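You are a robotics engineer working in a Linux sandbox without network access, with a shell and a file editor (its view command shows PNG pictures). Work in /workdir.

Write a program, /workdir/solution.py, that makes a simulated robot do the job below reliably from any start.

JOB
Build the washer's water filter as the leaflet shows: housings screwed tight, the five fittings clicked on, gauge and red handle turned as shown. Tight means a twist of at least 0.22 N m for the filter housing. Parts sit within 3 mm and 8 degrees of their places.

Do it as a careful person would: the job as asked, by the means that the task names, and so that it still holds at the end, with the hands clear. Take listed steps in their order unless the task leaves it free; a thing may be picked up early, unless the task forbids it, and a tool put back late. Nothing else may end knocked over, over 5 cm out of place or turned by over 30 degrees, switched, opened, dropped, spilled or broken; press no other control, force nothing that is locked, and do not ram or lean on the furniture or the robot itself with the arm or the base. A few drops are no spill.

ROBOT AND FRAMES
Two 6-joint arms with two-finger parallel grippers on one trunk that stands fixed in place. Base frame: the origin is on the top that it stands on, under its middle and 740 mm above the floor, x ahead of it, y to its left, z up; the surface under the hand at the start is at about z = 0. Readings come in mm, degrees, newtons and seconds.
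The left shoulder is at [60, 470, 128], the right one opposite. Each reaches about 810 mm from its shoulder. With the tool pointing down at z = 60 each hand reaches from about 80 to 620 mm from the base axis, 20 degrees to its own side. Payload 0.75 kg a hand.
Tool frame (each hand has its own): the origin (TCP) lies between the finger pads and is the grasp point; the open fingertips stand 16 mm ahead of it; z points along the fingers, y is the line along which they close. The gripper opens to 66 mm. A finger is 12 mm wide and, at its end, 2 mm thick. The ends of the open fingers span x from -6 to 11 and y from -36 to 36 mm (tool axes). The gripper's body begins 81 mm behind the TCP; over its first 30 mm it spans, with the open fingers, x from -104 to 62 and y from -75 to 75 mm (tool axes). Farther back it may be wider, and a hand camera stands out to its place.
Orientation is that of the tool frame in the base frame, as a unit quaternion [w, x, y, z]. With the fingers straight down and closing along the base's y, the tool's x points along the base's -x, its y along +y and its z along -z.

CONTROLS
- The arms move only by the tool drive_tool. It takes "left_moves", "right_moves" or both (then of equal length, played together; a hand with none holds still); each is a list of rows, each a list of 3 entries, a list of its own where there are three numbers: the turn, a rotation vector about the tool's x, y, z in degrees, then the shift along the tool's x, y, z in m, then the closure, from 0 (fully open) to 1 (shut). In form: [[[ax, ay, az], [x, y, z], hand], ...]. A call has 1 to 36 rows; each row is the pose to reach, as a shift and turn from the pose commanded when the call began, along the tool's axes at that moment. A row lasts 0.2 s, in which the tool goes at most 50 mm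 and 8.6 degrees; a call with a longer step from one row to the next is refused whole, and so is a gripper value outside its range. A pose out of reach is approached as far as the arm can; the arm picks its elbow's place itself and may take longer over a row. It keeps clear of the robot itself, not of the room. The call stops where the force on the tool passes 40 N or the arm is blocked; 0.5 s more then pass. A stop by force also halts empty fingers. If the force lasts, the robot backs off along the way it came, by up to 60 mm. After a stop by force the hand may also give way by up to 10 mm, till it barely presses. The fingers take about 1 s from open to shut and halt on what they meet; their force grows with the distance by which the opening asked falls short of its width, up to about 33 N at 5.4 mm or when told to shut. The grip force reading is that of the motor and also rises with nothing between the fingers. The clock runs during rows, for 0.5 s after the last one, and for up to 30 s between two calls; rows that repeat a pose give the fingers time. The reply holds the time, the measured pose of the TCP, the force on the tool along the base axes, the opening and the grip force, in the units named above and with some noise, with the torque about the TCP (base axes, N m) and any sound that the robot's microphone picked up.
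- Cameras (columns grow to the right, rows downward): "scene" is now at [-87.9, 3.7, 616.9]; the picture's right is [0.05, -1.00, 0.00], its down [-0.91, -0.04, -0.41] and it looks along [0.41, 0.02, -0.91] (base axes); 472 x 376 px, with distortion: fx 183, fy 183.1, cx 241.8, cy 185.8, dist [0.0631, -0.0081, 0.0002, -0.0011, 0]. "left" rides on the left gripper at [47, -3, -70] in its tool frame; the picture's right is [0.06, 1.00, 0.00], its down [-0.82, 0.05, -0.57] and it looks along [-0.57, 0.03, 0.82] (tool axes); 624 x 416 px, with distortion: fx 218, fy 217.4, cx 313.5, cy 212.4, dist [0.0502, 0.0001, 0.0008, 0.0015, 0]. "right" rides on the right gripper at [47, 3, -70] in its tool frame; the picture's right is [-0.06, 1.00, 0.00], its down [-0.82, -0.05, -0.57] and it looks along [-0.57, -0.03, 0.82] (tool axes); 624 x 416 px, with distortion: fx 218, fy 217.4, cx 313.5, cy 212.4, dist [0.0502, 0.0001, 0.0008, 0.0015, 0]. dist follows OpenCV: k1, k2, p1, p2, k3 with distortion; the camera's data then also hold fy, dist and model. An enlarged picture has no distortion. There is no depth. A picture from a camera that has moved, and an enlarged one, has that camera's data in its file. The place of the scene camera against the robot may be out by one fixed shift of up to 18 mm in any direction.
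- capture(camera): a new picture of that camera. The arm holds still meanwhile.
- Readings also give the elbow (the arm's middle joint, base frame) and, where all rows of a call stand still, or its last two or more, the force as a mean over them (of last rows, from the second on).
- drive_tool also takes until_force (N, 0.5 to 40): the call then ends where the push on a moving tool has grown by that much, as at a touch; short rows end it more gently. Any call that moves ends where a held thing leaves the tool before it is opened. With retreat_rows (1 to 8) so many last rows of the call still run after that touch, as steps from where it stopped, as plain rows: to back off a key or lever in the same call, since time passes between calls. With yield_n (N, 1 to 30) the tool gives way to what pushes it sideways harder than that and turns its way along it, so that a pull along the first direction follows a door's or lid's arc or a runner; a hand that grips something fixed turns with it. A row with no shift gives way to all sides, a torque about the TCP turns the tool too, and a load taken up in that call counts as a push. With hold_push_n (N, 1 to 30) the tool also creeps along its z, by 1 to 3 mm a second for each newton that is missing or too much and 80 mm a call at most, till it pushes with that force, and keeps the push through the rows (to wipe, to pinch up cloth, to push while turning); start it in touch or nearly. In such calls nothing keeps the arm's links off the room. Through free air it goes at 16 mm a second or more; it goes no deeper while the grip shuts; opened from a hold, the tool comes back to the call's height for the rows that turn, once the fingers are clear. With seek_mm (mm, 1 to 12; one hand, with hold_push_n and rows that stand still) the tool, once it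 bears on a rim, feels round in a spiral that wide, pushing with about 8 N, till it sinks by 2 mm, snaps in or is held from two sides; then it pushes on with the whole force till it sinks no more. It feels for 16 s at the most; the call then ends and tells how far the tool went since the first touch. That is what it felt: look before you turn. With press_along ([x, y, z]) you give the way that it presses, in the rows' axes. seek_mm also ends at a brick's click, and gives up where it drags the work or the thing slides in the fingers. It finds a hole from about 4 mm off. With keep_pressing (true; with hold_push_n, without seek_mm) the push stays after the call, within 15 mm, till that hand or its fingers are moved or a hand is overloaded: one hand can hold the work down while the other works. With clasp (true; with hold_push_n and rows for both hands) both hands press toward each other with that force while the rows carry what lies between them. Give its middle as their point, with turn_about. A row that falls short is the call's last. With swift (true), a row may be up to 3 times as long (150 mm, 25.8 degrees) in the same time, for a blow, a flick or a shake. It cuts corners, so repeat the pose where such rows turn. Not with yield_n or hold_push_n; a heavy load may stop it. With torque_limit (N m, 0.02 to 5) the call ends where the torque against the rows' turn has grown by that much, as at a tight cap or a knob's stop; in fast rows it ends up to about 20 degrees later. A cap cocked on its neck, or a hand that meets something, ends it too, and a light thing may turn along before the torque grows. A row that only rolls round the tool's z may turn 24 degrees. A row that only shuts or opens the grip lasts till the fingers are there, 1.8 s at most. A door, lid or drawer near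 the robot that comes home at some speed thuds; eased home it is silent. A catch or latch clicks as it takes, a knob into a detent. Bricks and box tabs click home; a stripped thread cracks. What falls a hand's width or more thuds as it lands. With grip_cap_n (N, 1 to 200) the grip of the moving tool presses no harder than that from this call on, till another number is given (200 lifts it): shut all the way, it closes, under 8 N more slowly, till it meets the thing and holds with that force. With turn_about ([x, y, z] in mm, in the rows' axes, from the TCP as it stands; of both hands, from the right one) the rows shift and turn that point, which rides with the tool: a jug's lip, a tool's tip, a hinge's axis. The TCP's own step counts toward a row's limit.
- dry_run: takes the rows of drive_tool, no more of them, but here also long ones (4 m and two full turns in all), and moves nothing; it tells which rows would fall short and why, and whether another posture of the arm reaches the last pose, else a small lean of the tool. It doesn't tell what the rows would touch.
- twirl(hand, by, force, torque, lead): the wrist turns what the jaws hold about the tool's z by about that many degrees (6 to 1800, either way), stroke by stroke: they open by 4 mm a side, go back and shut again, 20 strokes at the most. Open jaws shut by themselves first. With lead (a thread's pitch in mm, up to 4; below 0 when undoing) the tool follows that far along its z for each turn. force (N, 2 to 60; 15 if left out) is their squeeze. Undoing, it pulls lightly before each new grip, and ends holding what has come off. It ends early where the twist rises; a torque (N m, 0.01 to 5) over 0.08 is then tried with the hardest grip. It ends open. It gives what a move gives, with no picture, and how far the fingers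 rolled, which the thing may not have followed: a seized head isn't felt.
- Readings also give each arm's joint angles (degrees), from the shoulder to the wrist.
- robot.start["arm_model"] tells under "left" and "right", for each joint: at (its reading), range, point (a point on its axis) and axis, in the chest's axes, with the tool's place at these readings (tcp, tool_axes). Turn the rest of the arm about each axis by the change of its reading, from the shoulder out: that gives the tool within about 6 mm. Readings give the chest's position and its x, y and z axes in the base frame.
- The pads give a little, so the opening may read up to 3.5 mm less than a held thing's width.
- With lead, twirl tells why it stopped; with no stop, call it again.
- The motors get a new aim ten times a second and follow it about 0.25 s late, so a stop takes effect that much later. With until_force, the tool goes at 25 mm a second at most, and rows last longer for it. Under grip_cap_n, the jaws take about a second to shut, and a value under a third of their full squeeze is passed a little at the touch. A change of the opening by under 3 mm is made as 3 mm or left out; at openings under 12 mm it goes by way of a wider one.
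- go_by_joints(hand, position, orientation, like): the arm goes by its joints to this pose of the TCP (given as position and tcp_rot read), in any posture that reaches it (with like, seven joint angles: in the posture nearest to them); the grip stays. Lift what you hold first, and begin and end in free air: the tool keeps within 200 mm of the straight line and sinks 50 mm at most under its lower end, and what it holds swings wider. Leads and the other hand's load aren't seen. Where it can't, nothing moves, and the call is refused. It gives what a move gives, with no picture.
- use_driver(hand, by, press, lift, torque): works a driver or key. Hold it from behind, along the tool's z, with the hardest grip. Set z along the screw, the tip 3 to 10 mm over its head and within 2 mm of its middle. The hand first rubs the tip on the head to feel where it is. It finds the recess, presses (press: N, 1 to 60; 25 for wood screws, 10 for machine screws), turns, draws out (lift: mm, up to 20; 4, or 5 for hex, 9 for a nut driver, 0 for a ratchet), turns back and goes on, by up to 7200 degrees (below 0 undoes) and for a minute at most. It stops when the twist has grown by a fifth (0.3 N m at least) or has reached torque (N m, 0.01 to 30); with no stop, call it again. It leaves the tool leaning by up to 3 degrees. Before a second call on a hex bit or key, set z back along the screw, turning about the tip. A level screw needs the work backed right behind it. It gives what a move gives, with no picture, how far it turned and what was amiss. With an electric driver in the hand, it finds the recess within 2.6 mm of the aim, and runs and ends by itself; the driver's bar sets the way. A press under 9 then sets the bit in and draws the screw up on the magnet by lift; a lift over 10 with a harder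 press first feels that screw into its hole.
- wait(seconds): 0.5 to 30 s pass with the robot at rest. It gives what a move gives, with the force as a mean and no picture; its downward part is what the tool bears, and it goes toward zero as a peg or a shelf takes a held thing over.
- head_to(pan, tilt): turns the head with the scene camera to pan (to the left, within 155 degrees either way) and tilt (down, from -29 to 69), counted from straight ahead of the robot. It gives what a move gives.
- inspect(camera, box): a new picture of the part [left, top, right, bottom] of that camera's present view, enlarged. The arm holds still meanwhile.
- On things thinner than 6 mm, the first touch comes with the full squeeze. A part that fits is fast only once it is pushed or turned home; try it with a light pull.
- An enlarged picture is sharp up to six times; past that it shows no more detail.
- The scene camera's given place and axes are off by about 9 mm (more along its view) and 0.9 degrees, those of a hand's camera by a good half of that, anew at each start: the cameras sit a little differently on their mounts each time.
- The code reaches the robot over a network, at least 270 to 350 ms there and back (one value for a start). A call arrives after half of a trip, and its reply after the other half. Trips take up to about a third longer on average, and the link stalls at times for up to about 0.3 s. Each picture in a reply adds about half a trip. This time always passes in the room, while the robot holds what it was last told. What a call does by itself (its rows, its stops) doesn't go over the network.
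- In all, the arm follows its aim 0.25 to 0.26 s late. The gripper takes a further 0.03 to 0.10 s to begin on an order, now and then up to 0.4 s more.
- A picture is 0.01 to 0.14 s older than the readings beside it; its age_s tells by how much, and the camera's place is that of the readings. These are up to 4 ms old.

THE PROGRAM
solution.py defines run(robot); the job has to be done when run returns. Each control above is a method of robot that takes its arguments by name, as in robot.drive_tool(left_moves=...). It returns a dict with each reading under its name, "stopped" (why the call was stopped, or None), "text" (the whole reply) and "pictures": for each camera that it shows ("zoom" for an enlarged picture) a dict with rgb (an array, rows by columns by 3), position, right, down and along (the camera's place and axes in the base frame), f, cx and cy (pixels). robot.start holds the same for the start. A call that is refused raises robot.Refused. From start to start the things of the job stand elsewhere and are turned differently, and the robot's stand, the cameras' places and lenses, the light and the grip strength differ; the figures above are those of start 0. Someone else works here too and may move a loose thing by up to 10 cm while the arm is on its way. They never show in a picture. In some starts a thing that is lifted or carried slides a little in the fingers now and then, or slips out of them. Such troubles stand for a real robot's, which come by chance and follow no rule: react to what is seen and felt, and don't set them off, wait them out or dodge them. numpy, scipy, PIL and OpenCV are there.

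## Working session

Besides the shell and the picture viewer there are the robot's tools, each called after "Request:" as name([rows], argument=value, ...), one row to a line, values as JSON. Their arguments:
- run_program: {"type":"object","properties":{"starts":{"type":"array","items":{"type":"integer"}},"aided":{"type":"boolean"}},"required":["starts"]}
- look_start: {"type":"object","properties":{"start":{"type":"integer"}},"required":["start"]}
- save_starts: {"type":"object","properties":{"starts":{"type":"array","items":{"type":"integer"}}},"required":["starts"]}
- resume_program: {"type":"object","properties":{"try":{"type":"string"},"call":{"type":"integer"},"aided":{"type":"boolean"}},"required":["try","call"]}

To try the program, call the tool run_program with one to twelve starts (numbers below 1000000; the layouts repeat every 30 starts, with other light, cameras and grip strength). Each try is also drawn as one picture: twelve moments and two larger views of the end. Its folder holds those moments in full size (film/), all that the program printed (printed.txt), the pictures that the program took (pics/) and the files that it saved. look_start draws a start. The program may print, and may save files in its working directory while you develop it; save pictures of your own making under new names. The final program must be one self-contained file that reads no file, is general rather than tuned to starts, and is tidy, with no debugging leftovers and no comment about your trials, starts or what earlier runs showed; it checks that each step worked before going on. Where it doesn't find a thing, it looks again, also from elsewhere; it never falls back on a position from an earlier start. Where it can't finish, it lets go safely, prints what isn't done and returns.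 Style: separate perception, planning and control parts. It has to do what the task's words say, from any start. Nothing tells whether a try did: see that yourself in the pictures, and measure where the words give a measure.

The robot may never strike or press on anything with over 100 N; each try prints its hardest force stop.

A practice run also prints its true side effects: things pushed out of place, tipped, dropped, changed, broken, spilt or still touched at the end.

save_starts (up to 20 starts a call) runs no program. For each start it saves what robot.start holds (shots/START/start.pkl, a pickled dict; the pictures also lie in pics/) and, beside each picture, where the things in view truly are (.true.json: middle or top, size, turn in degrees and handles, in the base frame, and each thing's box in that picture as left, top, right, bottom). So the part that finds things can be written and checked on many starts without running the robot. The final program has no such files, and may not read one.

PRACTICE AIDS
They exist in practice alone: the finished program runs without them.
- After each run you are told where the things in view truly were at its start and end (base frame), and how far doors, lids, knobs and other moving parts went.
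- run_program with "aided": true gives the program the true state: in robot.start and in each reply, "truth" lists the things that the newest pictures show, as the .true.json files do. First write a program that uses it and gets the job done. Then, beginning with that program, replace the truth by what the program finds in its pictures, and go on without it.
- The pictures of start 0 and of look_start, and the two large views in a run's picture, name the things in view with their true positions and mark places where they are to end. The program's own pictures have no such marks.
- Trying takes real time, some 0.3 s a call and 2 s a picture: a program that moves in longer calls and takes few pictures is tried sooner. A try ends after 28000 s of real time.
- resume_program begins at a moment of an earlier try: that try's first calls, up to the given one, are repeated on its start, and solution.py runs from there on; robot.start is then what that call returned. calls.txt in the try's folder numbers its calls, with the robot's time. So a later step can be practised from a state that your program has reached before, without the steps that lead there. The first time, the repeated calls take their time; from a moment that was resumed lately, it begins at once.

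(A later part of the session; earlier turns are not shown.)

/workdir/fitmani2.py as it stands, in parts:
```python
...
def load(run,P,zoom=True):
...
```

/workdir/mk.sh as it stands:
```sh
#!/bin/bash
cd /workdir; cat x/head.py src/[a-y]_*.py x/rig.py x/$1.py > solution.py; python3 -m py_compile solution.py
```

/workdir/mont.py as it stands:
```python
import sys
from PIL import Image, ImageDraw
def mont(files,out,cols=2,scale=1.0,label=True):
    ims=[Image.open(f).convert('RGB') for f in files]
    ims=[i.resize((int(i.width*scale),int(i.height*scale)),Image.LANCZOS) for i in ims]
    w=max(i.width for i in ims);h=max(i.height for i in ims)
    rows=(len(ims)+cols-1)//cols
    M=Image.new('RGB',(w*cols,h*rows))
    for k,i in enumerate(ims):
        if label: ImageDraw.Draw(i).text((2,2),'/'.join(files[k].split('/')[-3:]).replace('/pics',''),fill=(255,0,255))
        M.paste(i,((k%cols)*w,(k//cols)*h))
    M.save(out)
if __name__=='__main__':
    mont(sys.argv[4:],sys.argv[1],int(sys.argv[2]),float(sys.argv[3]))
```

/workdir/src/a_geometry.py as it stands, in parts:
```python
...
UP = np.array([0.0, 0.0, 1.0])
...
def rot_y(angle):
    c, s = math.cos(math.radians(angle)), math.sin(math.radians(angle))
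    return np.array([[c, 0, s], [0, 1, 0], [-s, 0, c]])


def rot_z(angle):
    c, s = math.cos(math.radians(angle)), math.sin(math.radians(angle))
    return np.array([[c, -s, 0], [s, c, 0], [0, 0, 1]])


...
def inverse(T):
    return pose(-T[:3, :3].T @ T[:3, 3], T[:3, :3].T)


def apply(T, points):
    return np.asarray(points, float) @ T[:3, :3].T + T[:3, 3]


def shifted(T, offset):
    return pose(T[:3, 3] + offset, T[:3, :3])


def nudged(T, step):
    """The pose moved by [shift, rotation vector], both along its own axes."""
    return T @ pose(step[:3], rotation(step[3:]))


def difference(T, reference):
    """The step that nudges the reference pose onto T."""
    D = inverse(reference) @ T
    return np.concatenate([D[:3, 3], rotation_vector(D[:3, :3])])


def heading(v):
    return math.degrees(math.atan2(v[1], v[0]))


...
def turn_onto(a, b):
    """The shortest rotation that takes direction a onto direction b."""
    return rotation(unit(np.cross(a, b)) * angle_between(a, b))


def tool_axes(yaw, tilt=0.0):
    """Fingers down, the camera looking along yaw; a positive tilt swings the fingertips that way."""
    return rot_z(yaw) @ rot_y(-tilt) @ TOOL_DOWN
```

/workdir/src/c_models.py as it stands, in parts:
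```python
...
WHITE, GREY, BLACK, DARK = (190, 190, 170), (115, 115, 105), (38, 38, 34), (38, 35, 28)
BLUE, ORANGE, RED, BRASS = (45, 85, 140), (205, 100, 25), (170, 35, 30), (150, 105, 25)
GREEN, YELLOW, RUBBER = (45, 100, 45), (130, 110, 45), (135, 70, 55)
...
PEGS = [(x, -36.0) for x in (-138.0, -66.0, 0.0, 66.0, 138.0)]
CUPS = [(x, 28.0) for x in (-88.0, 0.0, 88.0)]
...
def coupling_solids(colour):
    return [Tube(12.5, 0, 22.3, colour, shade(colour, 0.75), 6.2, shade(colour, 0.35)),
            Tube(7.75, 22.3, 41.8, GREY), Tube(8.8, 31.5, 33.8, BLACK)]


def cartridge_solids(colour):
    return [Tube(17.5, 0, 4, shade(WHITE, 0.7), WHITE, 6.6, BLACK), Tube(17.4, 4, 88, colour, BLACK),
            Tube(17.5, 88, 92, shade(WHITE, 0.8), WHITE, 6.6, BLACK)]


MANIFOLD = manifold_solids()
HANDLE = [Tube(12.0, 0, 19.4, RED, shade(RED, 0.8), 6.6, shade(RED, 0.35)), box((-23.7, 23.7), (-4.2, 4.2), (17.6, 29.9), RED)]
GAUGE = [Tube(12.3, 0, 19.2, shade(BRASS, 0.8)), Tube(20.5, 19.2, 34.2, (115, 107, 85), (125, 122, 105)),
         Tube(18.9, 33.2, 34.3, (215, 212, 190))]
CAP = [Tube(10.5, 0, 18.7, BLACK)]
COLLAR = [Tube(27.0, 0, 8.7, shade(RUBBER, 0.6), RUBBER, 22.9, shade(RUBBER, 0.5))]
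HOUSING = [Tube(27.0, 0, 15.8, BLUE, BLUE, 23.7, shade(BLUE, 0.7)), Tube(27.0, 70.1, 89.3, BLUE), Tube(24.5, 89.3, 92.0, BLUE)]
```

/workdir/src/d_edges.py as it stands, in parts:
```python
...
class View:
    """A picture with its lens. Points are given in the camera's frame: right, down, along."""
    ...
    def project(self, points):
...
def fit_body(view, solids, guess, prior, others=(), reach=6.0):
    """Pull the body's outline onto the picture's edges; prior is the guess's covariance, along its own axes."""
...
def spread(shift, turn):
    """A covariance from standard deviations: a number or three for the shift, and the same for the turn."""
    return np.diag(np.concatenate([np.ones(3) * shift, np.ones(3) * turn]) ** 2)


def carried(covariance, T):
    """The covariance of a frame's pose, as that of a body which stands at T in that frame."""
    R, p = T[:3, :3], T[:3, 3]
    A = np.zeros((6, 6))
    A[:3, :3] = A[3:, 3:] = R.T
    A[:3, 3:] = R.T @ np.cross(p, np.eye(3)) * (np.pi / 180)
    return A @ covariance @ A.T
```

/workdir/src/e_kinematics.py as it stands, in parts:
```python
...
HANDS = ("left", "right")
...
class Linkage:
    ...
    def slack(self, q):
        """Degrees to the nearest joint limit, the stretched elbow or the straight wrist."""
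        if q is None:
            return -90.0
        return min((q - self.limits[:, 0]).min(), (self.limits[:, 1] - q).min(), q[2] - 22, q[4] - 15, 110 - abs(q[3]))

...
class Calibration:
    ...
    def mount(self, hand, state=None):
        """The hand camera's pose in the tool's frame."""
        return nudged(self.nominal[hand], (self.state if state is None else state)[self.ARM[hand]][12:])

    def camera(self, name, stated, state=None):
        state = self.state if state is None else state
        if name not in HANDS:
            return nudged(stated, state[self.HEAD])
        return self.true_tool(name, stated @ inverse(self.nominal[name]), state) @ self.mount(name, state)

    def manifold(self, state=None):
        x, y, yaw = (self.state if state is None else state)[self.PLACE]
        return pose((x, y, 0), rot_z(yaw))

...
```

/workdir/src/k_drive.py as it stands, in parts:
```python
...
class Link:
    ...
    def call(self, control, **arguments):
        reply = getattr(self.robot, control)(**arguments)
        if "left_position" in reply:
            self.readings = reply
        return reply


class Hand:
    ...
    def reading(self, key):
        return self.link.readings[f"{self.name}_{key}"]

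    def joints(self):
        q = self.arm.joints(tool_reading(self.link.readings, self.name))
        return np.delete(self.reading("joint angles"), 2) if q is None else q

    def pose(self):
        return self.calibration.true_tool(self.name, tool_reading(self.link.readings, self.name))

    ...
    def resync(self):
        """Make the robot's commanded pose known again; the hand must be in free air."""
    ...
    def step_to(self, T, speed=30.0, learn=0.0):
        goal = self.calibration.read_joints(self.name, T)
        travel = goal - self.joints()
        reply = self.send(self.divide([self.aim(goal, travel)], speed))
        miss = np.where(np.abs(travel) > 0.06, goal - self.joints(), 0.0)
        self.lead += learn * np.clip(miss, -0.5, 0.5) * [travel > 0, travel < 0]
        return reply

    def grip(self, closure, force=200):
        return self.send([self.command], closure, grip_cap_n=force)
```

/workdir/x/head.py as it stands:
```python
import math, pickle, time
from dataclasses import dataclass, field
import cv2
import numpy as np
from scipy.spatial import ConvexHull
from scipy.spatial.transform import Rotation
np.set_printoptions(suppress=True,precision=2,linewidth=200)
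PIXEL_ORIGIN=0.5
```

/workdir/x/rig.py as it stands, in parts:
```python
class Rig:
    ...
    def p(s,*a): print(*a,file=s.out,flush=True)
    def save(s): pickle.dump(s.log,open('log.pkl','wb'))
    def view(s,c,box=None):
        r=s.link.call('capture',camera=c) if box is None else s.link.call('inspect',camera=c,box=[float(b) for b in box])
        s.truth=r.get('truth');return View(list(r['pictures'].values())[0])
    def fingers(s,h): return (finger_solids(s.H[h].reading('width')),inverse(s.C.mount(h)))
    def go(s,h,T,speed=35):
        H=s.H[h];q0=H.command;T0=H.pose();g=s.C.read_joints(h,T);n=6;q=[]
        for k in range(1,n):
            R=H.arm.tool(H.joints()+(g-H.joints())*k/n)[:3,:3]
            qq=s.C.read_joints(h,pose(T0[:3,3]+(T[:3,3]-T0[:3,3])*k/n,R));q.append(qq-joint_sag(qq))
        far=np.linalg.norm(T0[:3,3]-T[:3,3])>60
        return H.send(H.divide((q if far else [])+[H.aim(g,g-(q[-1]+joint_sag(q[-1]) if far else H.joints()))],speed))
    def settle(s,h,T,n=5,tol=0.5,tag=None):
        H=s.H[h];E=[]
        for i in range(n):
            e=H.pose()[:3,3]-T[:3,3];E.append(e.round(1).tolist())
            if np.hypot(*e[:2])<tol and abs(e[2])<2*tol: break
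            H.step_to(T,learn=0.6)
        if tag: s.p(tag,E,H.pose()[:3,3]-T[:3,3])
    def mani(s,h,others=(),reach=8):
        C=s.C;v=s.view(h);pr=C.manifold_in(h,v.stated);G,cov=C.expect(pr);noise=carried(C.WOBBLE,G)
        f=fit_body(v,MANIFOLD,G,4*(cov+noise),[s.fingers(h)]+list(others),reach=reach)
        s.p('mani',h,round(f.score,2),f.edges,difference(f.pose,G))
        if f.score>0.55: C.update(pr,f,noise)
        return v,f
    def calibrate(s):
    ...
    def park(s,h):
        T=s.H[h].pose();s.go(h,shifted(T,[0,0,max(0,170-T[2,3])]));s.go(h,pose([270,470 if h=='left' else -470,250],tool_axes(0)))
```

```bash
cd /workdir; cat >> x/rig.py <<'EOF'
    def thing(s,name,near=None):
        c=[t for t in s.st['truth'] if t['name']==name]
        t=c[0] if near is None else min(c,key=lambda t:np.hypot(t['centre'][0]-near[0],t['centre'][1]-near[1]))
        return truth_pose(t)
    def tell(s,name,near=None):
        for t in s.truth or []:
            if t['name']==name and (near is None or np.hypot(t['centre'][0]-near[0],t['centre'][1]-near[1])<40):
                s.p('   truth',name,t['centre'],t['yaw'],t['tilt'],t['foot_top_z'],'in mani',apply(inverse(truth_pose(next((u for u in s.truth if u['name']=='filter manifold'),s.st['truth'][0]))),t['centre']))
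    def locate(s,h,solids,T,reach=20,sd=6,turn=0.01):
        v=s.view(h);cam=s.C.camera(h,v.stated);F=pose(T[:3,3]);cov=carried(spread((sd,sd,0.5),(0.2,0.2,turn)),inverse(F)@T)
        f=fit_body(v,solids,inverse(cam)@T,cov,[s.fingers(h)],reach=reach);U=cam@f.pose
        s.p('locate',round(f.score,2),f.edges,U[:3,3]-T[:3,3]);return U
    def held(s,h,solids,G,sd=(2,1,2),turn=(1,3,1)):
        v=s.view(h);M=s.C.mount(h)
        f=fit_body(v,solids,inverse(M)@G,carried(spread(sd,turn),G),[s.fingers(h)],reach=12)
        s.p('held',round(f.score,2),f.edges,difference(M@f.pose,G));return M@f.pose
    def st_(s,h,tag,r=None):
        H=s.H[h];s.p(tag,'pos',apply(inverse(s.C.manifold()),H.pose()[:3,3]),'F',H.reading('wrist_force'),'T',H.reading('wrist_torque'),'w',H.reading('width'),H.reading('gripper_force'),extra(r) if r else '')
    def rel(s,h,rows,**k):
        return s.link.call('drive_tool',**{h+'_moves':[[list(map(float,a)),[float(x)/1000 for x in b],float(c)] for a,b,c in rows]},**k)
def extra(r):
    return ' | '.join(l for l in r['text'].split('\n') if not l.startswith(('left_','right_','chest','head','truth','[','{')))[:600]
SOL={'filter manifold':MANIFOLD,'sealing collar':COLLAR,'filter housing':HOUSING,'valve handle':HANDLE,'bleed cap':CAP,'pressure gauge':GAUGE,'inlet coupling':coupling_solids(BLUE),'outlet coupling':coupling_solids(ORANGE),
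 'sediment cartridge':cartridge_solids(YELLOW),'carbon cartridge':cartridge_solids(BLACK),'resin cartridge':cartridge_solids(GREEN)}
def truth_pose(t):
    c=np.array(t['centre'],float);n=t['name']
    if t['tilt']<45: return pose([c[0],c[1],t['foot_top_z'][0]],rot_z(t['yaw']))
    if n=='valve handle': R=rot_z(t['yaw'])@np.array([[1,0,0],[0,0,-1],[0,1,0]]);return pose(c-15*R[:,2],R)
    R=rot_z(t['yaw']+(180 if n=='filter housing' else 0))@rot_y(90);c[2]=27 if n=='filter housing' else 12.5
    return pose(c-t['size'][2]/2*R[:,2],R)
EOF
cat > x/e5.py <<'EOF'
def pick(R,h,name,z,force,near=None,yaw=None,width=66):
    H=R.H[h];T=R.thing(name,near);az=heading(T[:3,3]-H.arm.shoulder) if yaw is None else yaw
    def G(T): return nudged(pose(T[:3,3]+[0,0,z],tool_axes(az)),[-3,0,0,0,0,0])
    R.go(h,shifted(G(T),[0,0,150-z]));R.go(h,shifted(G(T),[0,0,60]));T=R.locate(h,SOL[name],T)
    R.go(h,shifted(G(T),[0,0,25]));T=R.locate(h,SOL[name],T,8,2)
    R.go(h,G(T),10);R.settle(h,G(T),3,1.0,'at '+name);T=R.locate(h,SOL[name],T,6,1)
    r=H.grip(1.0,force);R.st_(h,'grip',r);g=inverse(H.pose())@T;s=g.copy();s[1,3]=0
    R.p('in hand',g[:3,3]);R.go(h,shifted(G(T),[0,0,150-z]));R.st_(h,'lifted')
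    return R.held(h,SOL[name],s),s
def over(R,h,g,at,z,yaw=None):
    M=R.C.manifold();p=apply(M,[at[0],at[1],z]);az=heading(p-R.H[h].arm.shoulder) if yaw is None else yaw
    A=tool_axes(az);A=turn_onto(A@g[:3,2],UP)@A
    return pose(p-A@g[:3,3],A)
def run(robot):
    R=Rig(robot);R.calibrate()
    try:
        h='right';H=R.H[h]
        for name,z,k,mode in(('bleed cap',19,2,0),('pressure gauge',34,3,1)):
            g,s=pick(R,h,name,z,200);g=pose(g[:3,3],s[:3,:3])
            R.go(h,over(R,h,g,PEGS[k],110));R.mani(h,[(SOL[name],inverse(R.C.mount(h))@g)])
            R.go(h,over(R,h,g,PEGS[k],70));R.mani(h,[(SOL[name],inverse(R.C.mount(h))@g)])
            T=over(R,h,g,PEGS[k],57);R.go(h,T,10);R.settle(h,T,5,0.6,'over');R.st_(h,'over')
            for zz in(53,49,45,41):
                r=H.step_to(over(R,h,g,PEGS[k],zz),learn=0.0);R.st_(h,'down %d'%zz,r);R.p('     mouth',(inverse(R.C.manifold())@H.pose()@g)[:3,3])
            R.view(h);R.tell(name)
            for n in (8,16,26):
                r=R.rel(h,[[[0,0,0],[0,0,0],1]]*10,hold_push_n=n,**({'seek_mm':3} if mode and n==26 else {}));R.st_(h,'push %d'%n,r);R.p('     mouth',(inverse(R.C.manifold())@H.pose()@g)[:3,3])
            R.view(h);R.tell(name)
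            r=H.grip(0.2);R.st_(h,'open',r)
            r=R.rel(h,[[[0,0,0],[0,0,-z],0.2] for z in(10,25,50,80)]);R.st_(h,'up',r);H.resync();H.grip(0.0);R.view(h);R.tell(name)
        R.park(h)
        h='left';H=R.H[h];name='sealing collar'
        g,s=pick(R,h,name,18,6,near=(370,223));g=pose(g[:3,3],s[:3,:3]);k=0
        R.go(h,over(R,h,g,CUPS[k],120));R.mani(h,[(SOL[name],inverse(R.C.mount(h))@g)])
        R.go(h,over(R,h,g,CUPS[k],75));R.mani(h,[(SOL[name],inverse(R.C.mount(h))@g)])
        T=over(R,h,g,CUPS[k],61);R.go(h,T,10);R.settle(h,T,5,0.6,'over');R.st_(h,'over')
        for zz in(57,53,49,45,41,37,33):
            r=H.step_to(over(R,h,g,CUPS[k],zz),learn=0.0);R.st_(h,'down %d'%zz,r);R.p('     mouth',(inverse(R.C.manifold())@H.pose()@g)[:3,3])
        R.view(h);R.tell(name);r=H.grip(0.0);R.st_(h,'open',r);R.go(h,shifted(H.pose(),[0,0,60]),10);R.view(h);R.tell(name)
        name='carbon cartridge';g,s=pick(R,h,name,80,15);g=pose(g[:3,3],s[:3,:3]);k=0
        R.go(h,over(R,h,g,CUPS[k],90));R.mani(h,[(SOL[name],inverse(R.C.mount(h))@g)])
        T=over(R,h,g,CUPS[k],72);R.go(h,T,10);R.settle(h,T,5,0.6,'over');R.st_(h,'over')
        for zz in(68,64,60,55,50,45,41,37,33):
            r=H.step_to(over(R,h,g,CUPS[k],zz),learn=0.0);R.st_(h,'down %d'%zz,r);R.p('     mouth',(inverse(R.C.manifold())@H.pose()@g)[:3,3])
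        R.view(h);R.tell(name);r=H.grip(0.0);R.st_(h,'open',r);R.go(h,shifted(H.pose(),[0,0,50]),10);R.view(h);R.tell(name)
    finally: R.save()
EOF
./mk.sh e5
```

```text
(no output)
```

Request:
run_program(starts=[0], aided=true)

```text
start 0: the program ran to its end; ended at 260 s after 170 calls; force stops 0; side effects: none; picture: runs/009_start0/film.png
truly, at the start (base frame, mm): filter manifold middle [209.0, 7.0, 34.0], turned -107.0 degrees; sealing collar middle [389.0, 377.0, 5.0], turned -160.0 degrees; sediment cartridge middle [129.0, -248.0, 46.0], turned 86.0 degrees; sealing collar middle [281.0, 355.0, 5.0], turned -132.0 degrees; carbon cartridge middle [432.0, 68.0, 46.0], turned -35.0 degrees; sealing collar middle [370.0, 223.0, 5.0], turned 127.0 degrees; resin cartridge middle [380.0, -140.0, 46.0], turned 62.0 degrees; filter housing middle [489.0, 262.0, 27.0], turned 9.0 degrees; filter housing middle [80.0, 280.0, 27.0], turned -42.0 degrees; filter housing middle [439.0, 482.0, 27.0], turned -87.0 degrees; inlet coupling middle [360.0, -81.0, 13.0], turned -8.0 degrees; outlet coupling middle [257.0, -341.0, 13.0], turned -41.0 degrees; valve handle middle [295.0, -249.0, 12.0], turned -137.0 degrees; bleed cap middle [456.0, -222.0, 10.0], turned -34.0 degrees; pressure gauge middle [389.0, -276.0, 17.0], turned 112.0 degrees; filter leaflet middle [623.0, -65.0, 133.0], turned -89.0 degrees
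truly, at the end (base frame, mm): filter manifold middle [209.0, 7.0, 34.0], turned -107.0 degrees; sealing collar middle [389.0, 377.0, 5.0], turned -160.0 degrees; sediment cartridge middle [129.0, -248.0, 46.0], turned 86.0 degrees; sealing collar middle [281.0, 355.0, 5.0], turned -132.0 degrees; carbon cartridge middle [261.0, 82.0, 86.0], turned -48.0 degrees; sealing collar middle [261.0, 84.0, 39.0], turned 105.0 degrees; resin cartridge middle [380.0, -140.0, 46.0], turned 62.0 degrees; filter housing middle [489.0, 262.0, 27.0], turned 9.0 degrees; filter housing middle [80.0, 280.0, 27.0], turned -42.0 degrees; filter housing middle [439.0, 482.0, 27.0], turned -87.0 degrees; inlet coupling middle [360.0, -81.0, 13.0], turned -8.0 degrees; outlet coupling middle [257.0, -341.0, 13.0], turned -41.0 degrees; valve handle middle [295.0, -249.0, 12.0], turned -137.0 degrees; bleed cap middle [174.0, 18.0, 48.0], turned 10.0 degrees; pressure gauge middle [156.0, -46.0, 55.0], turned 157.0 degrees; filter leaflet middle [623.0, -65.0, 133.0], turned -89.0 degrees
```

```bash
cd /workdir; cut -c1-420 runs/009_start0/log.txt | tail -n +13; cat runs/009_start0/printed.txt | tail
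```

```text
[   0.24    0.3    -0.57   -0.34   -0.49    2.92    0.     -0.03    0.24   -0.14   -0.17    0.     -1.11    3.6     4.49    0.09    0.08    0.09   -0.26    0.3    -0.54   -0.59    0.78    2.25
    0.     -0.02    0.04   -0.06    0.15    0.     -0.11    0.77   -5.27   -0.1    -0.4    -0.18    0.      0.      0.      0.      0.      0.    212.62    6.08 -107.05]
locate 0.96 47 [ 2.39 -3.15 -0.19]
locate 0.85 53 [ 0.06  0.27 -0.27]
at bleed cap [[0.5, -0.3, 0.6]] [ 0.52 -0.34  0.61]
locate 0.78 59 [-0.02  0.06  0.02]
grip pos [147.52 305.15  17.05] F [4.3, 3.5, 6.7] T [-0.24, 0.2, 0.01] w 19.8 32.6 time_s: 84.2 | right joints allow a turn about the tool's z of: [170.0, -170.0]
in hand [ 2.47  1.08 17.49]
lifted pos [144.79 305.81 148.81] F [-1.0, -1.5, -6.3] T [0.14, -0.11, 0.01] w 19.8 32.6 
held 0.97 34 [-0.02  0.15 -0.29  0.02 -0.12 -0.  ]
mani right 0.89 243 [ 0.01  0.21  0.24 -0.1   0.14 -0.05]
mani right 0.84 299 [-0.24  0.23  0.12  0.01  0.1   0.01]
over [[-0.4, -0.8, 1.3], [0.6, -1.0, 1.4], [1.0, 0.1, 1.4], [0.6, 0.1, 0.0]] [0.59 0.12 0.05]
over pos [ -2.66 -35.55  74.83] F [0.5, 2.6, 3.3] T [0.06, 0.05, 0.03] w 19.8 33.2 
down 53 pos [ -1.13 -35.82  70.74] F [1.3, 3.2, 3.8] T [-0.2, 0.11, 0.01] w 19.8 33.1 time_s: 97.8 | right joints allow a turn about the tool's z of: [170.0, -170.0]
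     mouth [  1.25 -35.76  52.95]
down 49 pos [ -2.49 -36.54  68.03] F [-0.3, -2.9, 3.1] T [-0.19, 0.1, 0.02] w 19.8 33.2 time_s: 98.8 | right joints allow a turn about the tool's z of: [170.0, -170.0]
     mouth [ -0.15 -36.43  50.24]
down 45 pos [ -2.53 -36.77  63.41] F [-1.2, 5.8, 4.7] T [-0.12, -0.01, 0.02] w 19.8 33.1 time_s: 100.0 | right joints allow a turn about the tool's z of: [170.0, -170.0]
     mouth [ -0.26 -36.7   45.62]
down 41 pos [ -2.47 -36.65  59.3 ] F [0.0, 5.7, 4.6] T [-0.22, 0.02, 0.0] w 19.8 32.9 time_s: 101.2 | right joints allow a turn about the tool's z of: [170.0, -170.0]
     mouth [ -0.17 -36.6   41.51]
   truth bleed cap [175.0, 17.0, 51.0] 10.0 0 [41.0, 61.0] in mani [  0.38 -35.44  51.  ]
push 8 pos [ -3.02 -36.93  56.59] F [-0.3, 7.2, 11.3] T [-0.36, 0.07, 0.01] w 19.8 33.0 time_s: 104.5 | right joints allow a turn about the tool's z of: [170.0, -170.0] | heard: snap
     mouth [ -0.79 -36.92  38.78]
push 16 pos [ -3.03 -36.94  56.49] F [-0.1, 5.3, 19.2] T [-0.48, 0.04, 0.05] w 19.8 32.7 time_s: 107.3 | right joints allow a turn about the tool's z of: [170.0, -170.0]
     mouth [ -0.9  -36.89  38.67]
push 26 pos [ -3.1  -37.08  56.17] F [-1.0, -2.4, 29.5] T [-0.67, 0.03, 0.04] w 19.8 33.1 time_s: 110.2 | right joints allow a turn about the tool's z of: [170.0, -170.0]
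     mouth [ -1.18 -37.07  38.33]
   truth bleed cap [175.0, 18.0, 48.0] 10.0 0 [38.0, 58.0] in mani [ -0.58 -35.73  48.  ]
open pos [ -3.04 -37.27  56.17] F [1.0, 4.1, 0.1] T [-0.14, 0.12, -0.01] w 52.8 0.0 time_s: 113.0 | right joints allow a turn about the tool's z of: [170.0, -170.0]
up pos [  1.34 -34.71  90.63] F [0.0, -0.5, -6.8] T [0.21, -0.07, -0.02] w 52.8 0.1 time_s: 114.6 | right joints allow a turn about the tool's z of: [170.0, -170.0]
   truth bleed cap [175.0, 18.0, 48.0] 10.0 0 [38.0, 58.0] in mani [ -0.58 -35.73  48.  ]
locate 0.74 88 [ 1.17 -2.9   0.45]
locate 0.63 91 [-0.01  0.45  0.18]
at pressure gauge [[-1.6, 0.6, 0.8], [1.4, 1.1, 0.9], [-0.5, -0.3, -0.6]] [-0.52 -0.34 -0.62]
locate 0.51 90 [ 0.07  0.26 -0.14]
grip pos [219.13 254.08  33.42] F [-3.3, -1.9, 1.0] T [0.19, -0.26, -0.04] w 39.3 32.6 time_s: 130.1 | right joints allow a turn about the tool's z of: [170.0, -170.0]
in hand [ 0.57  0.33 32.93]
lifted pos [218.11 253.26 149.88] F [0.1, -0.8, -7.9] T [0.14, -0.16, 0.06] w 39.0 32.5 
held 0.75 130 [-0.19  1.41 -1.27  0.35  0.01  0.  ]
mani right 0.88 269 [-0.01  0.17  0.45 -0.03  0.12 -0.  ]
mani right 0.89 277 [-0.47 -0.29  0.35 -0.02  0.09  0.05]
over [[-0.3, -0.8, 1.9], [-0.9, 0.2, 1.2], [-0.3, 0.9, 0.6], [0.2, -1.5, -0.7], [-2.1, -0.4, -0.9]] [-0.64  1.39 -1.1 ]
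over pos [ 62.61 -37.05  90.09] F [-1.6, -3.5, 1.6] T [-0.19, 0.12, -0.02] w 39.0 32.9 
down 53 pos [ 62.96 -35.8   87.09] F [0.7, 2.0, 4.5] T [-0.19, 0.08, 0.0] w 39.0 33.2 time_s: 146.0 | right joints allow a turn about the tool's z of: [170.0, -170.0]
     mouth [ 65.21 -35.78  52.9 ]
down 49 pos [ 63.01 -36.    83.58] F [-0.3, 2.4, 3.9] T [-0.2, 0.13, 0.01] w 39.0 32.9 time_s: 147.0 | right joints allow a turn about the tool's z of: [170.0, -170.0]
     mouth [ 65.28 -36.08  49.39]
down 45 pos [ 63.17 -36.9   80.17] F [2.5, 2.4, 5.4] T [-0.22, 0.08, 0.0] w 39.0 32.3 time_s: 148.0 | right joints allow a turn about the tool's z of: [170.0, -170.0]
     mouth [ 65.44 -36.99  45.98]
down 41 pos [ 63.5  -37.01  76.66] F [0.1, 2.2, 4.0] T [-0.22, -0.01, -0.01] w 39.0 32.1 time_s: 149.1 | right joints allow a turn about the tool's z of: [170.0, -170.0]
     mouth [ 65.62 -37.07  42.46]
   truth pressure gauge [155.0, -46.0, 58.0] 157.0 0 [40.0, 75.0] in mani [ 66.47 -36.14  58.  ]
push 8 pos [ 63.22 -36.8   73.84] F [1.2, 3.2, 15.4] T [-0.4, -0.01, -0.01] w 39.0 32.9 time_s: 152.4 | right joints allow a turn about the tool's z of: [170.0, -170.0] | heard: snap
     mouth [ 65.18 -36.84  39.63]
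push 16 pos [ 63.24 -36.9   73.74] F [1.0, 1.5, 19.2] T [-0.48, -0.08, 0.01] w 39.0 32.8 time_s: 155.2 | right joints allow a turn about the tool's z of: [170.0, -170.0]
     mouth [ 65.02 -36.98  39.52]
   STOP drive_tool stopped in row 10 (right hand): it sank and bears again, or is held from two sides; the commanded pose is now the measured one
push 26 pos [ 61.02 -36.92  67.14] F [-1.3, -3.3, -3.8] T [0.31, 0.04, 0.01] w 39.0 32.9 time_s: 172.7 | right joints allow a turn about the tool's z of: [170.0, -170.0] | the right tool went since the first touch: [0.4, 2.1, -6.6] | stopped in row 10 (right hand): it sank and bears again, or is held from two sides; the commanded pose is now the measured one
     mouth [ 61.23 -37.28  32.88]
   truth pressure gauge [156.0, -46.0, 55.0] 157.0 0 [38.0, 72.0] in mani [ 66.18 -35.19  55.  ]
open pos [ 61.19 -36.45  67.15] F [-0.8, -4.1, -1.9] T [0.23, 0.0, 0.0] w 53.0 0.1 time_s: 174.4 | right joints allow a turn about the tool's z of: [170.0, -170.0]
up pos [ 69.57 -35.23 131.6 ] F [-1.3, 0.5, -7.0] T [0.2, -0.11, -0.04] w 53.0 0.0 time_s: 176.1 | right joints allow a turn about the tool's z of: [170.0, -170.0]
   truth pressure gauge [156.0, -46.0, 55.0] 157.0 0 [38.0, 72.0] in mani [ 66.18 -35.19  55.  ]
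locate 0.85 193 [ 4.93 -0.89  0.93]
locate 0.82 236 [ 0.33 -0.28  0.38]
at sealing collar [[0.4, -0.6, 1.3]] [ 0.4  -0.61  1.35]
locate 0.79 286 [-0.42 -0.07  0.  ]
grip pos [-253.61   94.52   17.75] F [-0.1, -0.3, 3.7] T [0.04, 0.07, -0.02] w 29.1 5.1 time_s: 198.3 | left joints allow a turn about the tool's z of: [170.0, -170.0]
in hand [ 2.51 -0.72 16.46]
lifted pos [-252.79   97.46  152.68] F [0.3, 0.5, -5.9] T [-0.19, -0.14, 0.0] w 29.1 5.0 
held 0.14 35 [ 0.37  0.21 -0.54  0.01  0.16  0.  ]
mani left 0.6 138 [-0.29  0.29 -0.48  0.04  0.02  0.03]
mani left 0.69 146 [-0.03 -0.03  0.18  0.06 -0.04 -0.05]
over [[0.2, 1.5, -0.4], [1.3, -1.7, 0.9], [1.2, -0.8, -0.3], [0.3, 0.8, 0.6], [-1.6, 0.7, -3.2]] [ 0.42  0.88 -0.89]
over pos [-86.85  30.37  77.09] F [-0.9, -0.2, -5.9] T [-0.22, -0.17, 0.01] w 52.8 7.4 
down 57 pos [-86.71  30.    74.9 ] F [7.2, -12.0, 0.3] T [0.3, 0.05, 0.01] w 52.8 7.3 time_s: 213.4 | left joints allow a turn about the tool's z of: [170.0, -170.0]
     mouth [-88.84  27.76  57.93]
down 53 pos [-86.63  29.51  69.3 ] F [1.5, -1.6, 5.1] T [0.21, 0.07, -0.02] w 52.8 8.2 time_s: 214.4 | left joints allow a turn about the tool's z of: [170.0, -170.0]
     mouth [-88.71  27.29  52.32]
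down 49 pos [-85.81  30.27  65.89] F [-3.2, 5.7, 0.8] T [0.27, 0.12, -0.02] w 52.8 7.9 time_s: 215.5 | left joints allow a turn about the tool's z of: [170.0, -170.0]
     mouth [-87.92  28.06  48.91]
down 45 pos [-86.35  29.7   60.36] F [1.8, -1.9, 4.0] T [0.26, 0.19, 0.03] w 52.8 7.6 time_s: 216.5 | left joints allow a turn about the tool's z of: [170.0, -170.0]
     mouth [-88.56  27.42  43.4 ]
down 41 pos [-85.9   29.63  57.56] F [1.2, -2.6, 4.9] T [0.27, 0.1, -0.03] w 52.8 7.5 time_s: 217.5 | left joints allow a turn about the tool's z of: [170.0, -170.0]
     mouth [-88.02  27.36  40.59]
down 37 pos [-85.88  29.64  53.75] F [1.4, -2.7, 4.4] T [0.3, 0.11, -0.03] w 52.8 7.6 time_s: 218.6 | left joints allow a turn about the tool's z of: [170.0, -170.0]
     mouth [-88.03  27.37  36.78]
down 33 pos [-86.27  29.94  51.96] F [1.2, -2.8, 11.9] T [0.29, 0.22, -0.01] w 53.0 7.6 time_s: 219.6 | left joints allow a turn about the tool's z of: [170.0, -170.0]
     mouth [-88.41  27.74  34.98]
   truth sealing collar [389.0, 377.0, 5.0] -160.0 0 [0.0, 9.0] in mani [-406.46   63.96    5.  ]
   truth sealing collar [281.0, 355.0, 5.0] -132.0 0 [0.0, 9.0] in mani [-353.84  -32.89    5.  ]
   truth sealing collar [261.0, 84.0, 39.0] 105.0 0 [34.0, 43.0] in mani [-88.84  27.22  39.  ]
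open pos [-90.9   34.12  52.16] F [-1.0, 6.8, 7.0] T [-0.35, 0.09, -0.05] w 65.3 0.0 time_s: 221.4 | left joints allow a turn about the tool's z of: [170.0, -170.0]
   truth sealing collar [389.0, 377.0, 5.0] -160.0 0 [0.0, 9.0] in mani [-406.46   63.96    5.  ]
   truth sealing collar [281.0, 355.0, 5.0] -132.0 0 [0.0, 9.0] in mani [-353.84  -32.89    5.  ]
   truth sealing collar [261.0, 84.0, 39.0] 105.0 0 [34.0, 43.0] in mani [-88.84  27.22  39.  ]
locate 0.92 149 [ 3.82 -1.59  0.05]
locate 0.88 176 [0.09 0.11 0.56]
at carbon cartridge [[1.0, 1.4, 0.4], [-1.3, 1.1, -2.6], [-0.6, 0.1, 0.2]] [-0.64  0.08  0.17]
locate 0.85 204 [-0.18 -0.39  0.32]
grip pos [-121.64  199.09   80.07] F [4.8, -5.3, 9.4] T [0.13, 0.3, -0.02] w 33.8 12.4 time_s: 236.9 | left joints allow a turn about the tool's z of: [170.0, -170.0]
in hand [ 2.84 -0.72 79.16]
lifted pos [-123.05  200.19  163.61] F [-6.2, 7.5, -6.7] T [-0.24, -0.13, -0.02] w 33.8 12.3 
held 0.82 190 [-0.87  0.35 -0.04  0.26  0.15  0.01]
mani left 0.52 94 [-0.23  0.26 -0.63  0.02  0.04  0.07]
over [[-0.8, 0.2, 3.6], [0.5, 1.1, -1.3], [-0.3, -0.2, -0.8]] [-0.29 -0.19 -0.77]
over pos [-84.28  31.13 150.39] F [0.3, 0.3, -7.1] T [-0.24, -0.04, 0.0] w 33.8 12.1 
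down 68 pos [-84.58  30.1  149.81] F [8.2, -12.3, 1.7] T [0.31, 0.09, -0.03] w 33.8 12.2 time_s: 246.4 | left joints allow a turn about the tool's z of: [170.0, -170.0]
     mouth [-87.7   26.98  70.63]
down 64 pos [-84.89  30.12 144.49] F [1.5, -1.9, 4.9] T [0.22, 0.13, 0.03] w 33.8 12.7 time_s: 247.5 | left joints allow a turn about the tool's z of: [170.0, -170.0]
     mouth [-88.43  26.63  65.34]
down 60 pos [-85.7   31.15 139.07] F [0.7, -2.4, 3.8] T [0.28, 0.1, 0.03] w 33.8 12.2 time_s: 248.5 | left joints allow a turn about the tool's z of: [170.0, -170.0]
     mouth [-89.45  27.54  59.94]
down 55 pos [-85.68  31.16 134.48] F [1.6, -0.3, 3.8] T [0.23, 0.1, -0.01] w 33.8 12.5 time_s: 249.5 | left joints allow a turn about the tool's z of: [170.0, -170.0]
     mouth [-89.38  27.71  55.33]
down 50 pos [-85.35  31.16 130.47] F [4.0, -4.1, 10.6] T [0.38, 0.23, 0.0] w 33.8 12.0 time_s: 250.6 | left joints allow a turn about the tool's z of: [170.0, -170.0]
     mouth [-88.9   27.67  51.32]
down 45 pos [-84.95  31.29 127.18] F [1.7, -3.0, 10.7] T [0.36, 0.17, -0.04] w 33.8 12.1 time_s: 251.6 | left joints allow a turn about the tool's z of: [170.0, -170.0]
     mouth [-88.26  28.06  48.01]
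down 41 pos [-84.49  31.53 125.59] F [2.0, -2.7, 10.9] T [0.34, 0.16, -0.02] w 33.8 12.1 time_s: 252.7 | left joints allow a turn about the tool's z of: [170.0, -170.0]
     mouth [-87.56  28.56  46.4 ]
down 37 pos [-84.6   31.61 123.1 ] F [4.4, -3.1, 13.8] T [0.3, 0.18, 0.01] w 33.8 11.9 time_s: 253.7 | left joints allow a turn about the tool's z of: [170.0, -170.0]
     mouth [-87.58  28.94  43.9 ]
down 33 pos [-84.61  31.72 120.21] F [1.8, -2.3, 14.6] T [0.37, 0.2, -0.03] w 33.8 12.6 time_s: 254.7 | left joints allow a turn about the tool's z of: [170.0, -170.0]
     mouth [-87.35  29.31  40.99]
   truth carbon cartridge [261.0, 82.0, 86.0] -48.0 1 [40.0, 132.0] in mani [-86.93  27.8   86.  ]
open pos [-84.96  30.16 110.94] F [1.2, -1.7, 4.7] T [0.2, 0.01, -0.03] w 65.8 0.0 time_s: 256.6 | left joints allow a turn about the tool's z of: [170.0, -170.0]
   truth carbon cartridge [261.0, 82.0, 86.0] -48.0 1 [39.0, 132.0] in mani [-86.93  27.8   86.  ]
```

```bash
cd /workdir; ls runs/009_start0/pics/*.png | tail -22 | xargs -n1 basename | tr '\n' ' '; python3 - <<'EOF'
import pickle
L=pickle.load(open('runs/009_start0/log.pkl','rb'))
for i,(c,k,r,cmd) in enumerate(L):
    if 124<i<150: print(i+1,c,r.get('time_s'),r.get('left_position'),r.get('left_width'),r.get('left_gripper_force'),{a:b for a,b in k.items() if 'moves' not in a})
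print(L[70][2].keys()); print([ (i,r.get('heard')) for i,(c,k,r,cmd) in enumerate(L) if 'heard' in r])
EOF
```

```text
099_right.png 102_right.png 105_right.png 107_right.png 119_right.png 125_right.png 130_right.png 137_left.png 139_left.png 142_left.png 145_left.png 147_left.png 150_left.png 165_left.png 168_left.png 171_left.png 174_left.png 178_left.png 181_left.png 184_left.png 198_left.png 201_left.png 126 drive_tool 209.3 [266.4, 83.0, 77.1] 52.8 7.7 {}
127 drive_tool 210.3 [265.5, 84.6, 78.0] 52.8 7.6 {}
128 drive_tool 211.3 [263.6, 84.5, 74.2] 52.8 7.5 {}
129 drive_tool 212.4 [265.6, 84.7, 76.5] 52.8 7.4 {}
130 drive_tool 213.4 [265.2, 84.7, 74.3] 52.8 7.3 {}
131 drive_tool 214.4 [264.7, 84.8, 68.7] 52.8 8.2 {}
132 drive_tool 215.5 [265.2, 83.8, 65.3] 52.8 7.9 {}
133 drive_tool 216.5 [264.8, 84.5, 59.8] 52.8 7.6 {}
134 drive_tool 217.5 [264.6, 84.1, 57.0] 52.8 7.5 {}
135 drive_tool 218.6 [264.6, 84.1, 53.2] 52.8 7.6 {}
136 drive_tool 219.6 [265.0, 84.4, 51.4] 53.0 7.6 {}
137 capture None None None None {'camera': 'left'}
138 drive_tool 221.4 [270.3, 87.6, 51.6] 65.3 0.0 {'grip_cap_n': 200}
139 drive_tool 224.1 [267.8, 86.5, 113.2] 65.8 0.1 {}
140 capture None None None None {'camera': 'left'}
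141 drive_tool 226.7 [431.7, 69.5, 149.5] 65.8 0.1 {}
142 drive_tool 227.7 [432.8, 70.2, 142.0] 65.8 0.0 {}
143 capture None None None None {'camera': 'left'}
144 drive_tool 229.5 [435.5, 69.0, 105.0] 65.8 0.1 {}
145 capture None None None None {'camera': 'left'}
146 drive_tool 231.4 [437.6, 69.3, 80.6] 65.8 0.1 {}
147 drive_tool 232.4 [435.3, 69.0, 77.6] 65.8 0.0 {}
148 drive_tool 233.4 [436.0, 68.0, 80.4] 65.8 0.0 {}
149 capture None None None None {'camera': 'left'}
150 drive_tool 236.9 [437.0, 67.7, 79.7] 33.8 12.4 {'grip_cap_n': 15}
dict_keys(['stopped', 'text', 'time_s', 'left_position', 'left_tcp_rot', 'left_wrist_force', 'left_wrist_torque', 'left_width', 'left_gripper_force', 'left_joint angles', 'left_elbow', 'right_position', 'right_tcp_rot', 'right_wrist_force', 'right_wrist_torque', 'right_width', 'right_gripper_force', 'right_joint angles', 'right_elbow', "right joints allow a turn about the tool's z of", 'chest position', 'chest axes', 'head pan, tilt'])
[(61, 'snap'), (97, 'snap')]
```

```bash
cd /workdir; cd runs/009_start0/pics; python3 /workdir/mont.py /workdir/v/a.png 2 1 142_left.png 145_left.png 147_left.png 150_left.png 165_left.png 201_left.png; cd /workdir; python3 - <<'EOF'
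import pickle
L=pickle.load(open('runs/009_start0/log.pkl','rb'))
for i,(c,k,r,cmd) in enumerate(L):
    if 114<i<127: print(i+1,c,r.get('time_s'),r.get('left_position'),r.get('left_width'),r.get('left_gripper_force'),{a:b for a,b in k.items() if 'moves' not in a})
EOF
```

```text
116 capture None None None None {'camera': 'left'}
117 drive_tool 198.3 [373.7, 224.5, 17.3] 29.1 5.1 {'grip_cap_n': 6}
118 drive_tool 200.4 [376.7, 222.3, 151.9] 29.1 5.0 {}
119 capture None None None None {'camera': 'left'}
120 drive_tool 203.1 [267.8, 82.6, 137.9] 29.1 4.6 {}
121 capture None None None None {'camera': 'left'}
122 drive_tool 204.8 [265.1, 83.7, 91.6] 29.1 5.1 {}
123 capture None None None None {'camera': 'left'}
124 drive_tool 207.2 [265.4, 85.3, 77.0] 50.4 18.6 {}
125 drive_tool 208.2 [266.5, 82.1, 78.3] 52.8 7.2 {}
126 drive_tool 209.3 [266.4, 83.0, 77.1] 52.8 7.7 {}
127 drive_tool 210.3 [265.5, 84.6, 78.0] 52.8 7.6 {}
```

View /workdir/v/a.png

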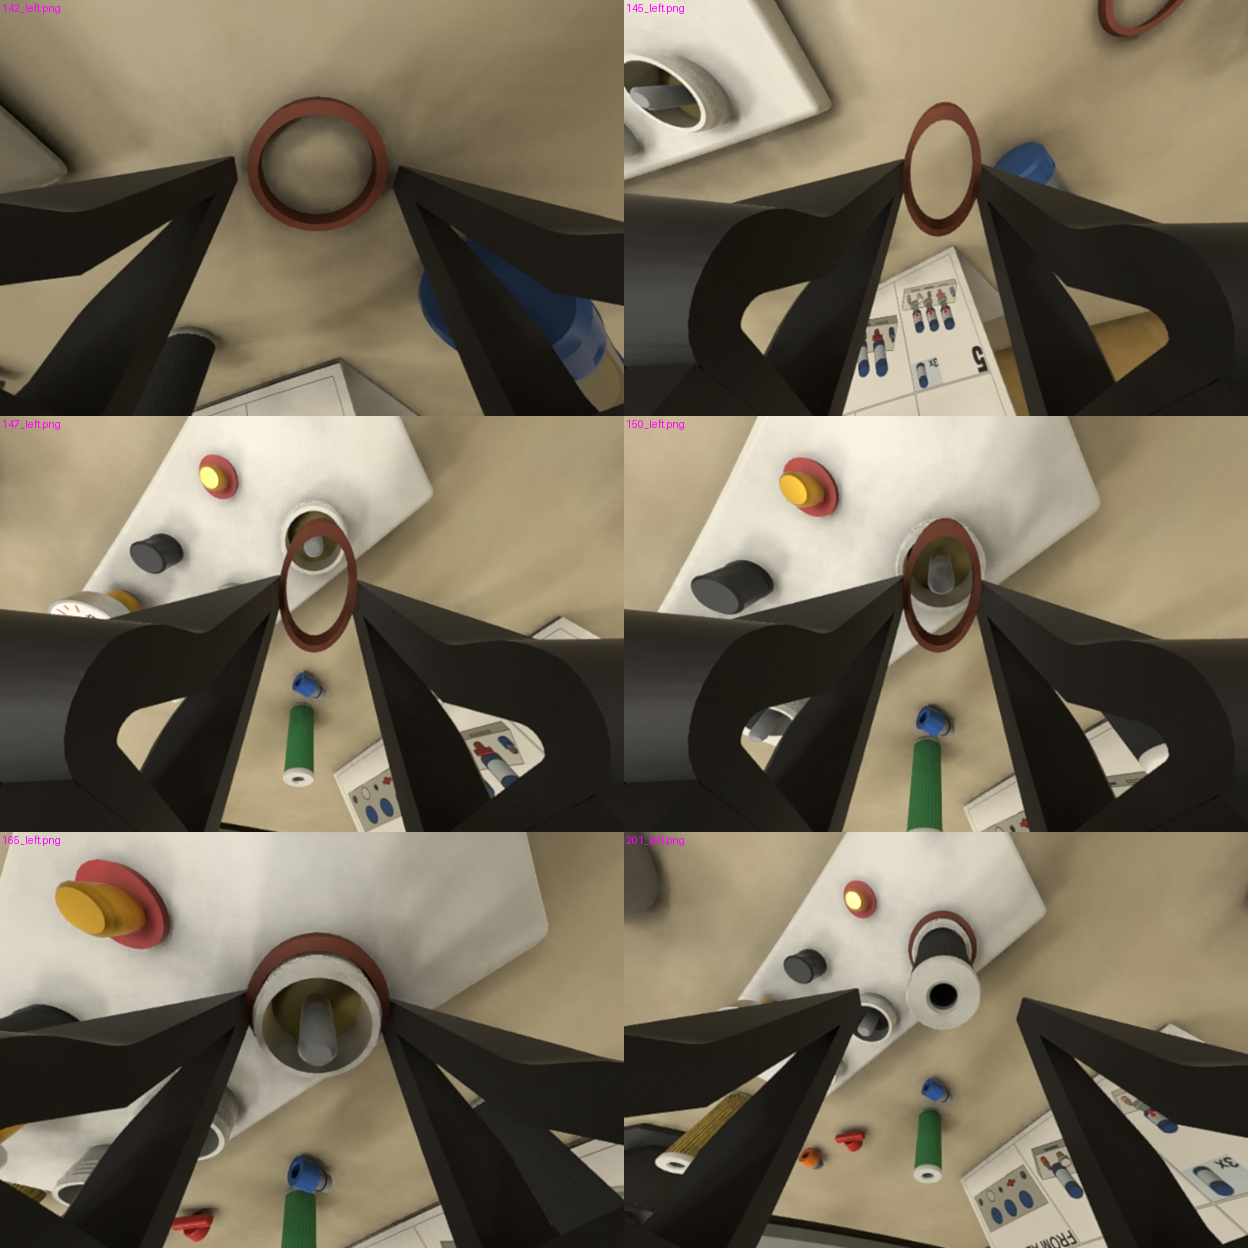

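```bash
cd /workdir
cat > x/e6.py <<'EOF'
def run(robot):
    R=Rig(robot);out=[]
    for h in HANDS: R.H[h].resync()
    R.park('right');h='left';H=R.H[h]
    R.link.call('head_to',pan=10,tilt=40)
    for p,A in (([330,60,330],tool_axes(-80,80)@rot_z(90)),([330,60,330],tool_axes(-80,80)),([300,60,250],tool_axes(-80,0))):
        if H.arm.slack(H.arm.joints(pose(p,A)))<0: print('no');continue
        R.go(h,pose(p,A));r=R.link.call('capture',camera='scene');v=View(r['pictures']['scene'])
        c=v.project(apply(inverse(v.stated),apply(H.pose(),[0,0,-110])))
        r=R.link.call('inspect',camera='scene',box=[c[0]-105,c[1]-70,c[0]+105,c[1]+70]);out.append((list(r['pictures'].values())[0],H.pose(),H.joints()))
        out.append((R.link.call('inspect',camera='scene',box=[0,0,400,266])['pictures']['zoom'],H.pose(),H.joints()))
    pickle.dump(out,open('data.pkl','wb'))
EOF
./mk.sh e6
```

```text
(no output)
```

Request:
run_program(starts=[0], aided=true)

```text
start 0: the program ran to its end; ended at 34 s after 20 calls; force stops 0; side effects: none; picture: runs/010_start0/film.png
truly, at the start (base frame, mm): filter manifold middle [209.0, 7.0, 34.0], turned -107.0 degrees; sealing collar middle [389.0, 377.0, 5.0], turned -160.0 degrees; sediment cartridge middle [129.0, -248.0, 46.0], turned 86.0 degrees; sealing collar middle [281.0, 355.0, 5.0], turned -132.0 degrees; carbon cartridge middle [432.0, 68.0, 46.0], turned -35.0 degrees; sealing collar middle [370.0, 223.0, 5.0], turned 127.0 degrees; resin cartridge middle [380.0, -140.0, 46.0], turned 62.0 degrees; filter housing middle [489.0, 262.0, 27.0], turned 9.0 degrees; filter housing middle [80.0, 280.0, 27.0], turned -42.0 degrees; filter housing middle [439.0, 482.0, 27.0], turned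 -87.0 degrees; inlet coupling middle [360.0, -81.0, 13.0], turned -8.0 degrees; outlet coupling middle [257.0, -341.0, 13.0], turned -41.0 degrees; valve handle middle [295.0, -249.0, 12.0], turned -137.0 degrees; bleed cap middle [456.0, -222.0, 10.0], turned -34.0 degrees; pressure gauge middle [389.0, -276.0, 17.0], turned 112.0 degrees; filter leaflet middle [623.0, -65.0, 133.0], turned -89.0 degrees
truly, at the end (base frame, mm): filter manifold middle [209.0, 7.0, 34.0], turned -107.0 degrees; sealing collar middle [389.0, 377.0, 5.0], turned -160.0 degrees; sediment cartridge middle [129.0, -248.0, 46.0], turned 86.0 degrees; sealing collar middle [281.0, 355.0, 5.0], turned -132.0 degrees; carbon cartridge middle [432.0, 68.0, 46.0], turned -35.0 degrees; sealing collar middle [370.0, 223.0, 5.0], turned 127.0 degrees; resin cartridge middle [380.0, -140.0, 46.0], turned 62.0 degrees; filter housing middle [489.0, 262.0, 27.0], turned 9.0 degrees; filter housing middle [80.0, 280.0, 27.0], turned -42.0 degrees; filter housing middle [439.0, 482.0, 27.0], turned -87.0 degrees; inlet coupling middle [360.0, -81.0, 13.0], turned -8.0 degrees; outlet coupling middle [257.0, -341.0, 13.0], turned -41.0 degrees; valve handle middle [295.0, -249.0, 12.0], turned -137.0 degrees; bleed cap middle [456.0, -222.0, 10.0], turned -34.0 degrees; pressure gauge middle [389.0, -276.0, 17.0], turned 112.0 degrees; filter leaflet middle [623.0, -65.0, 133.0], turned -89.0 degrees
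```

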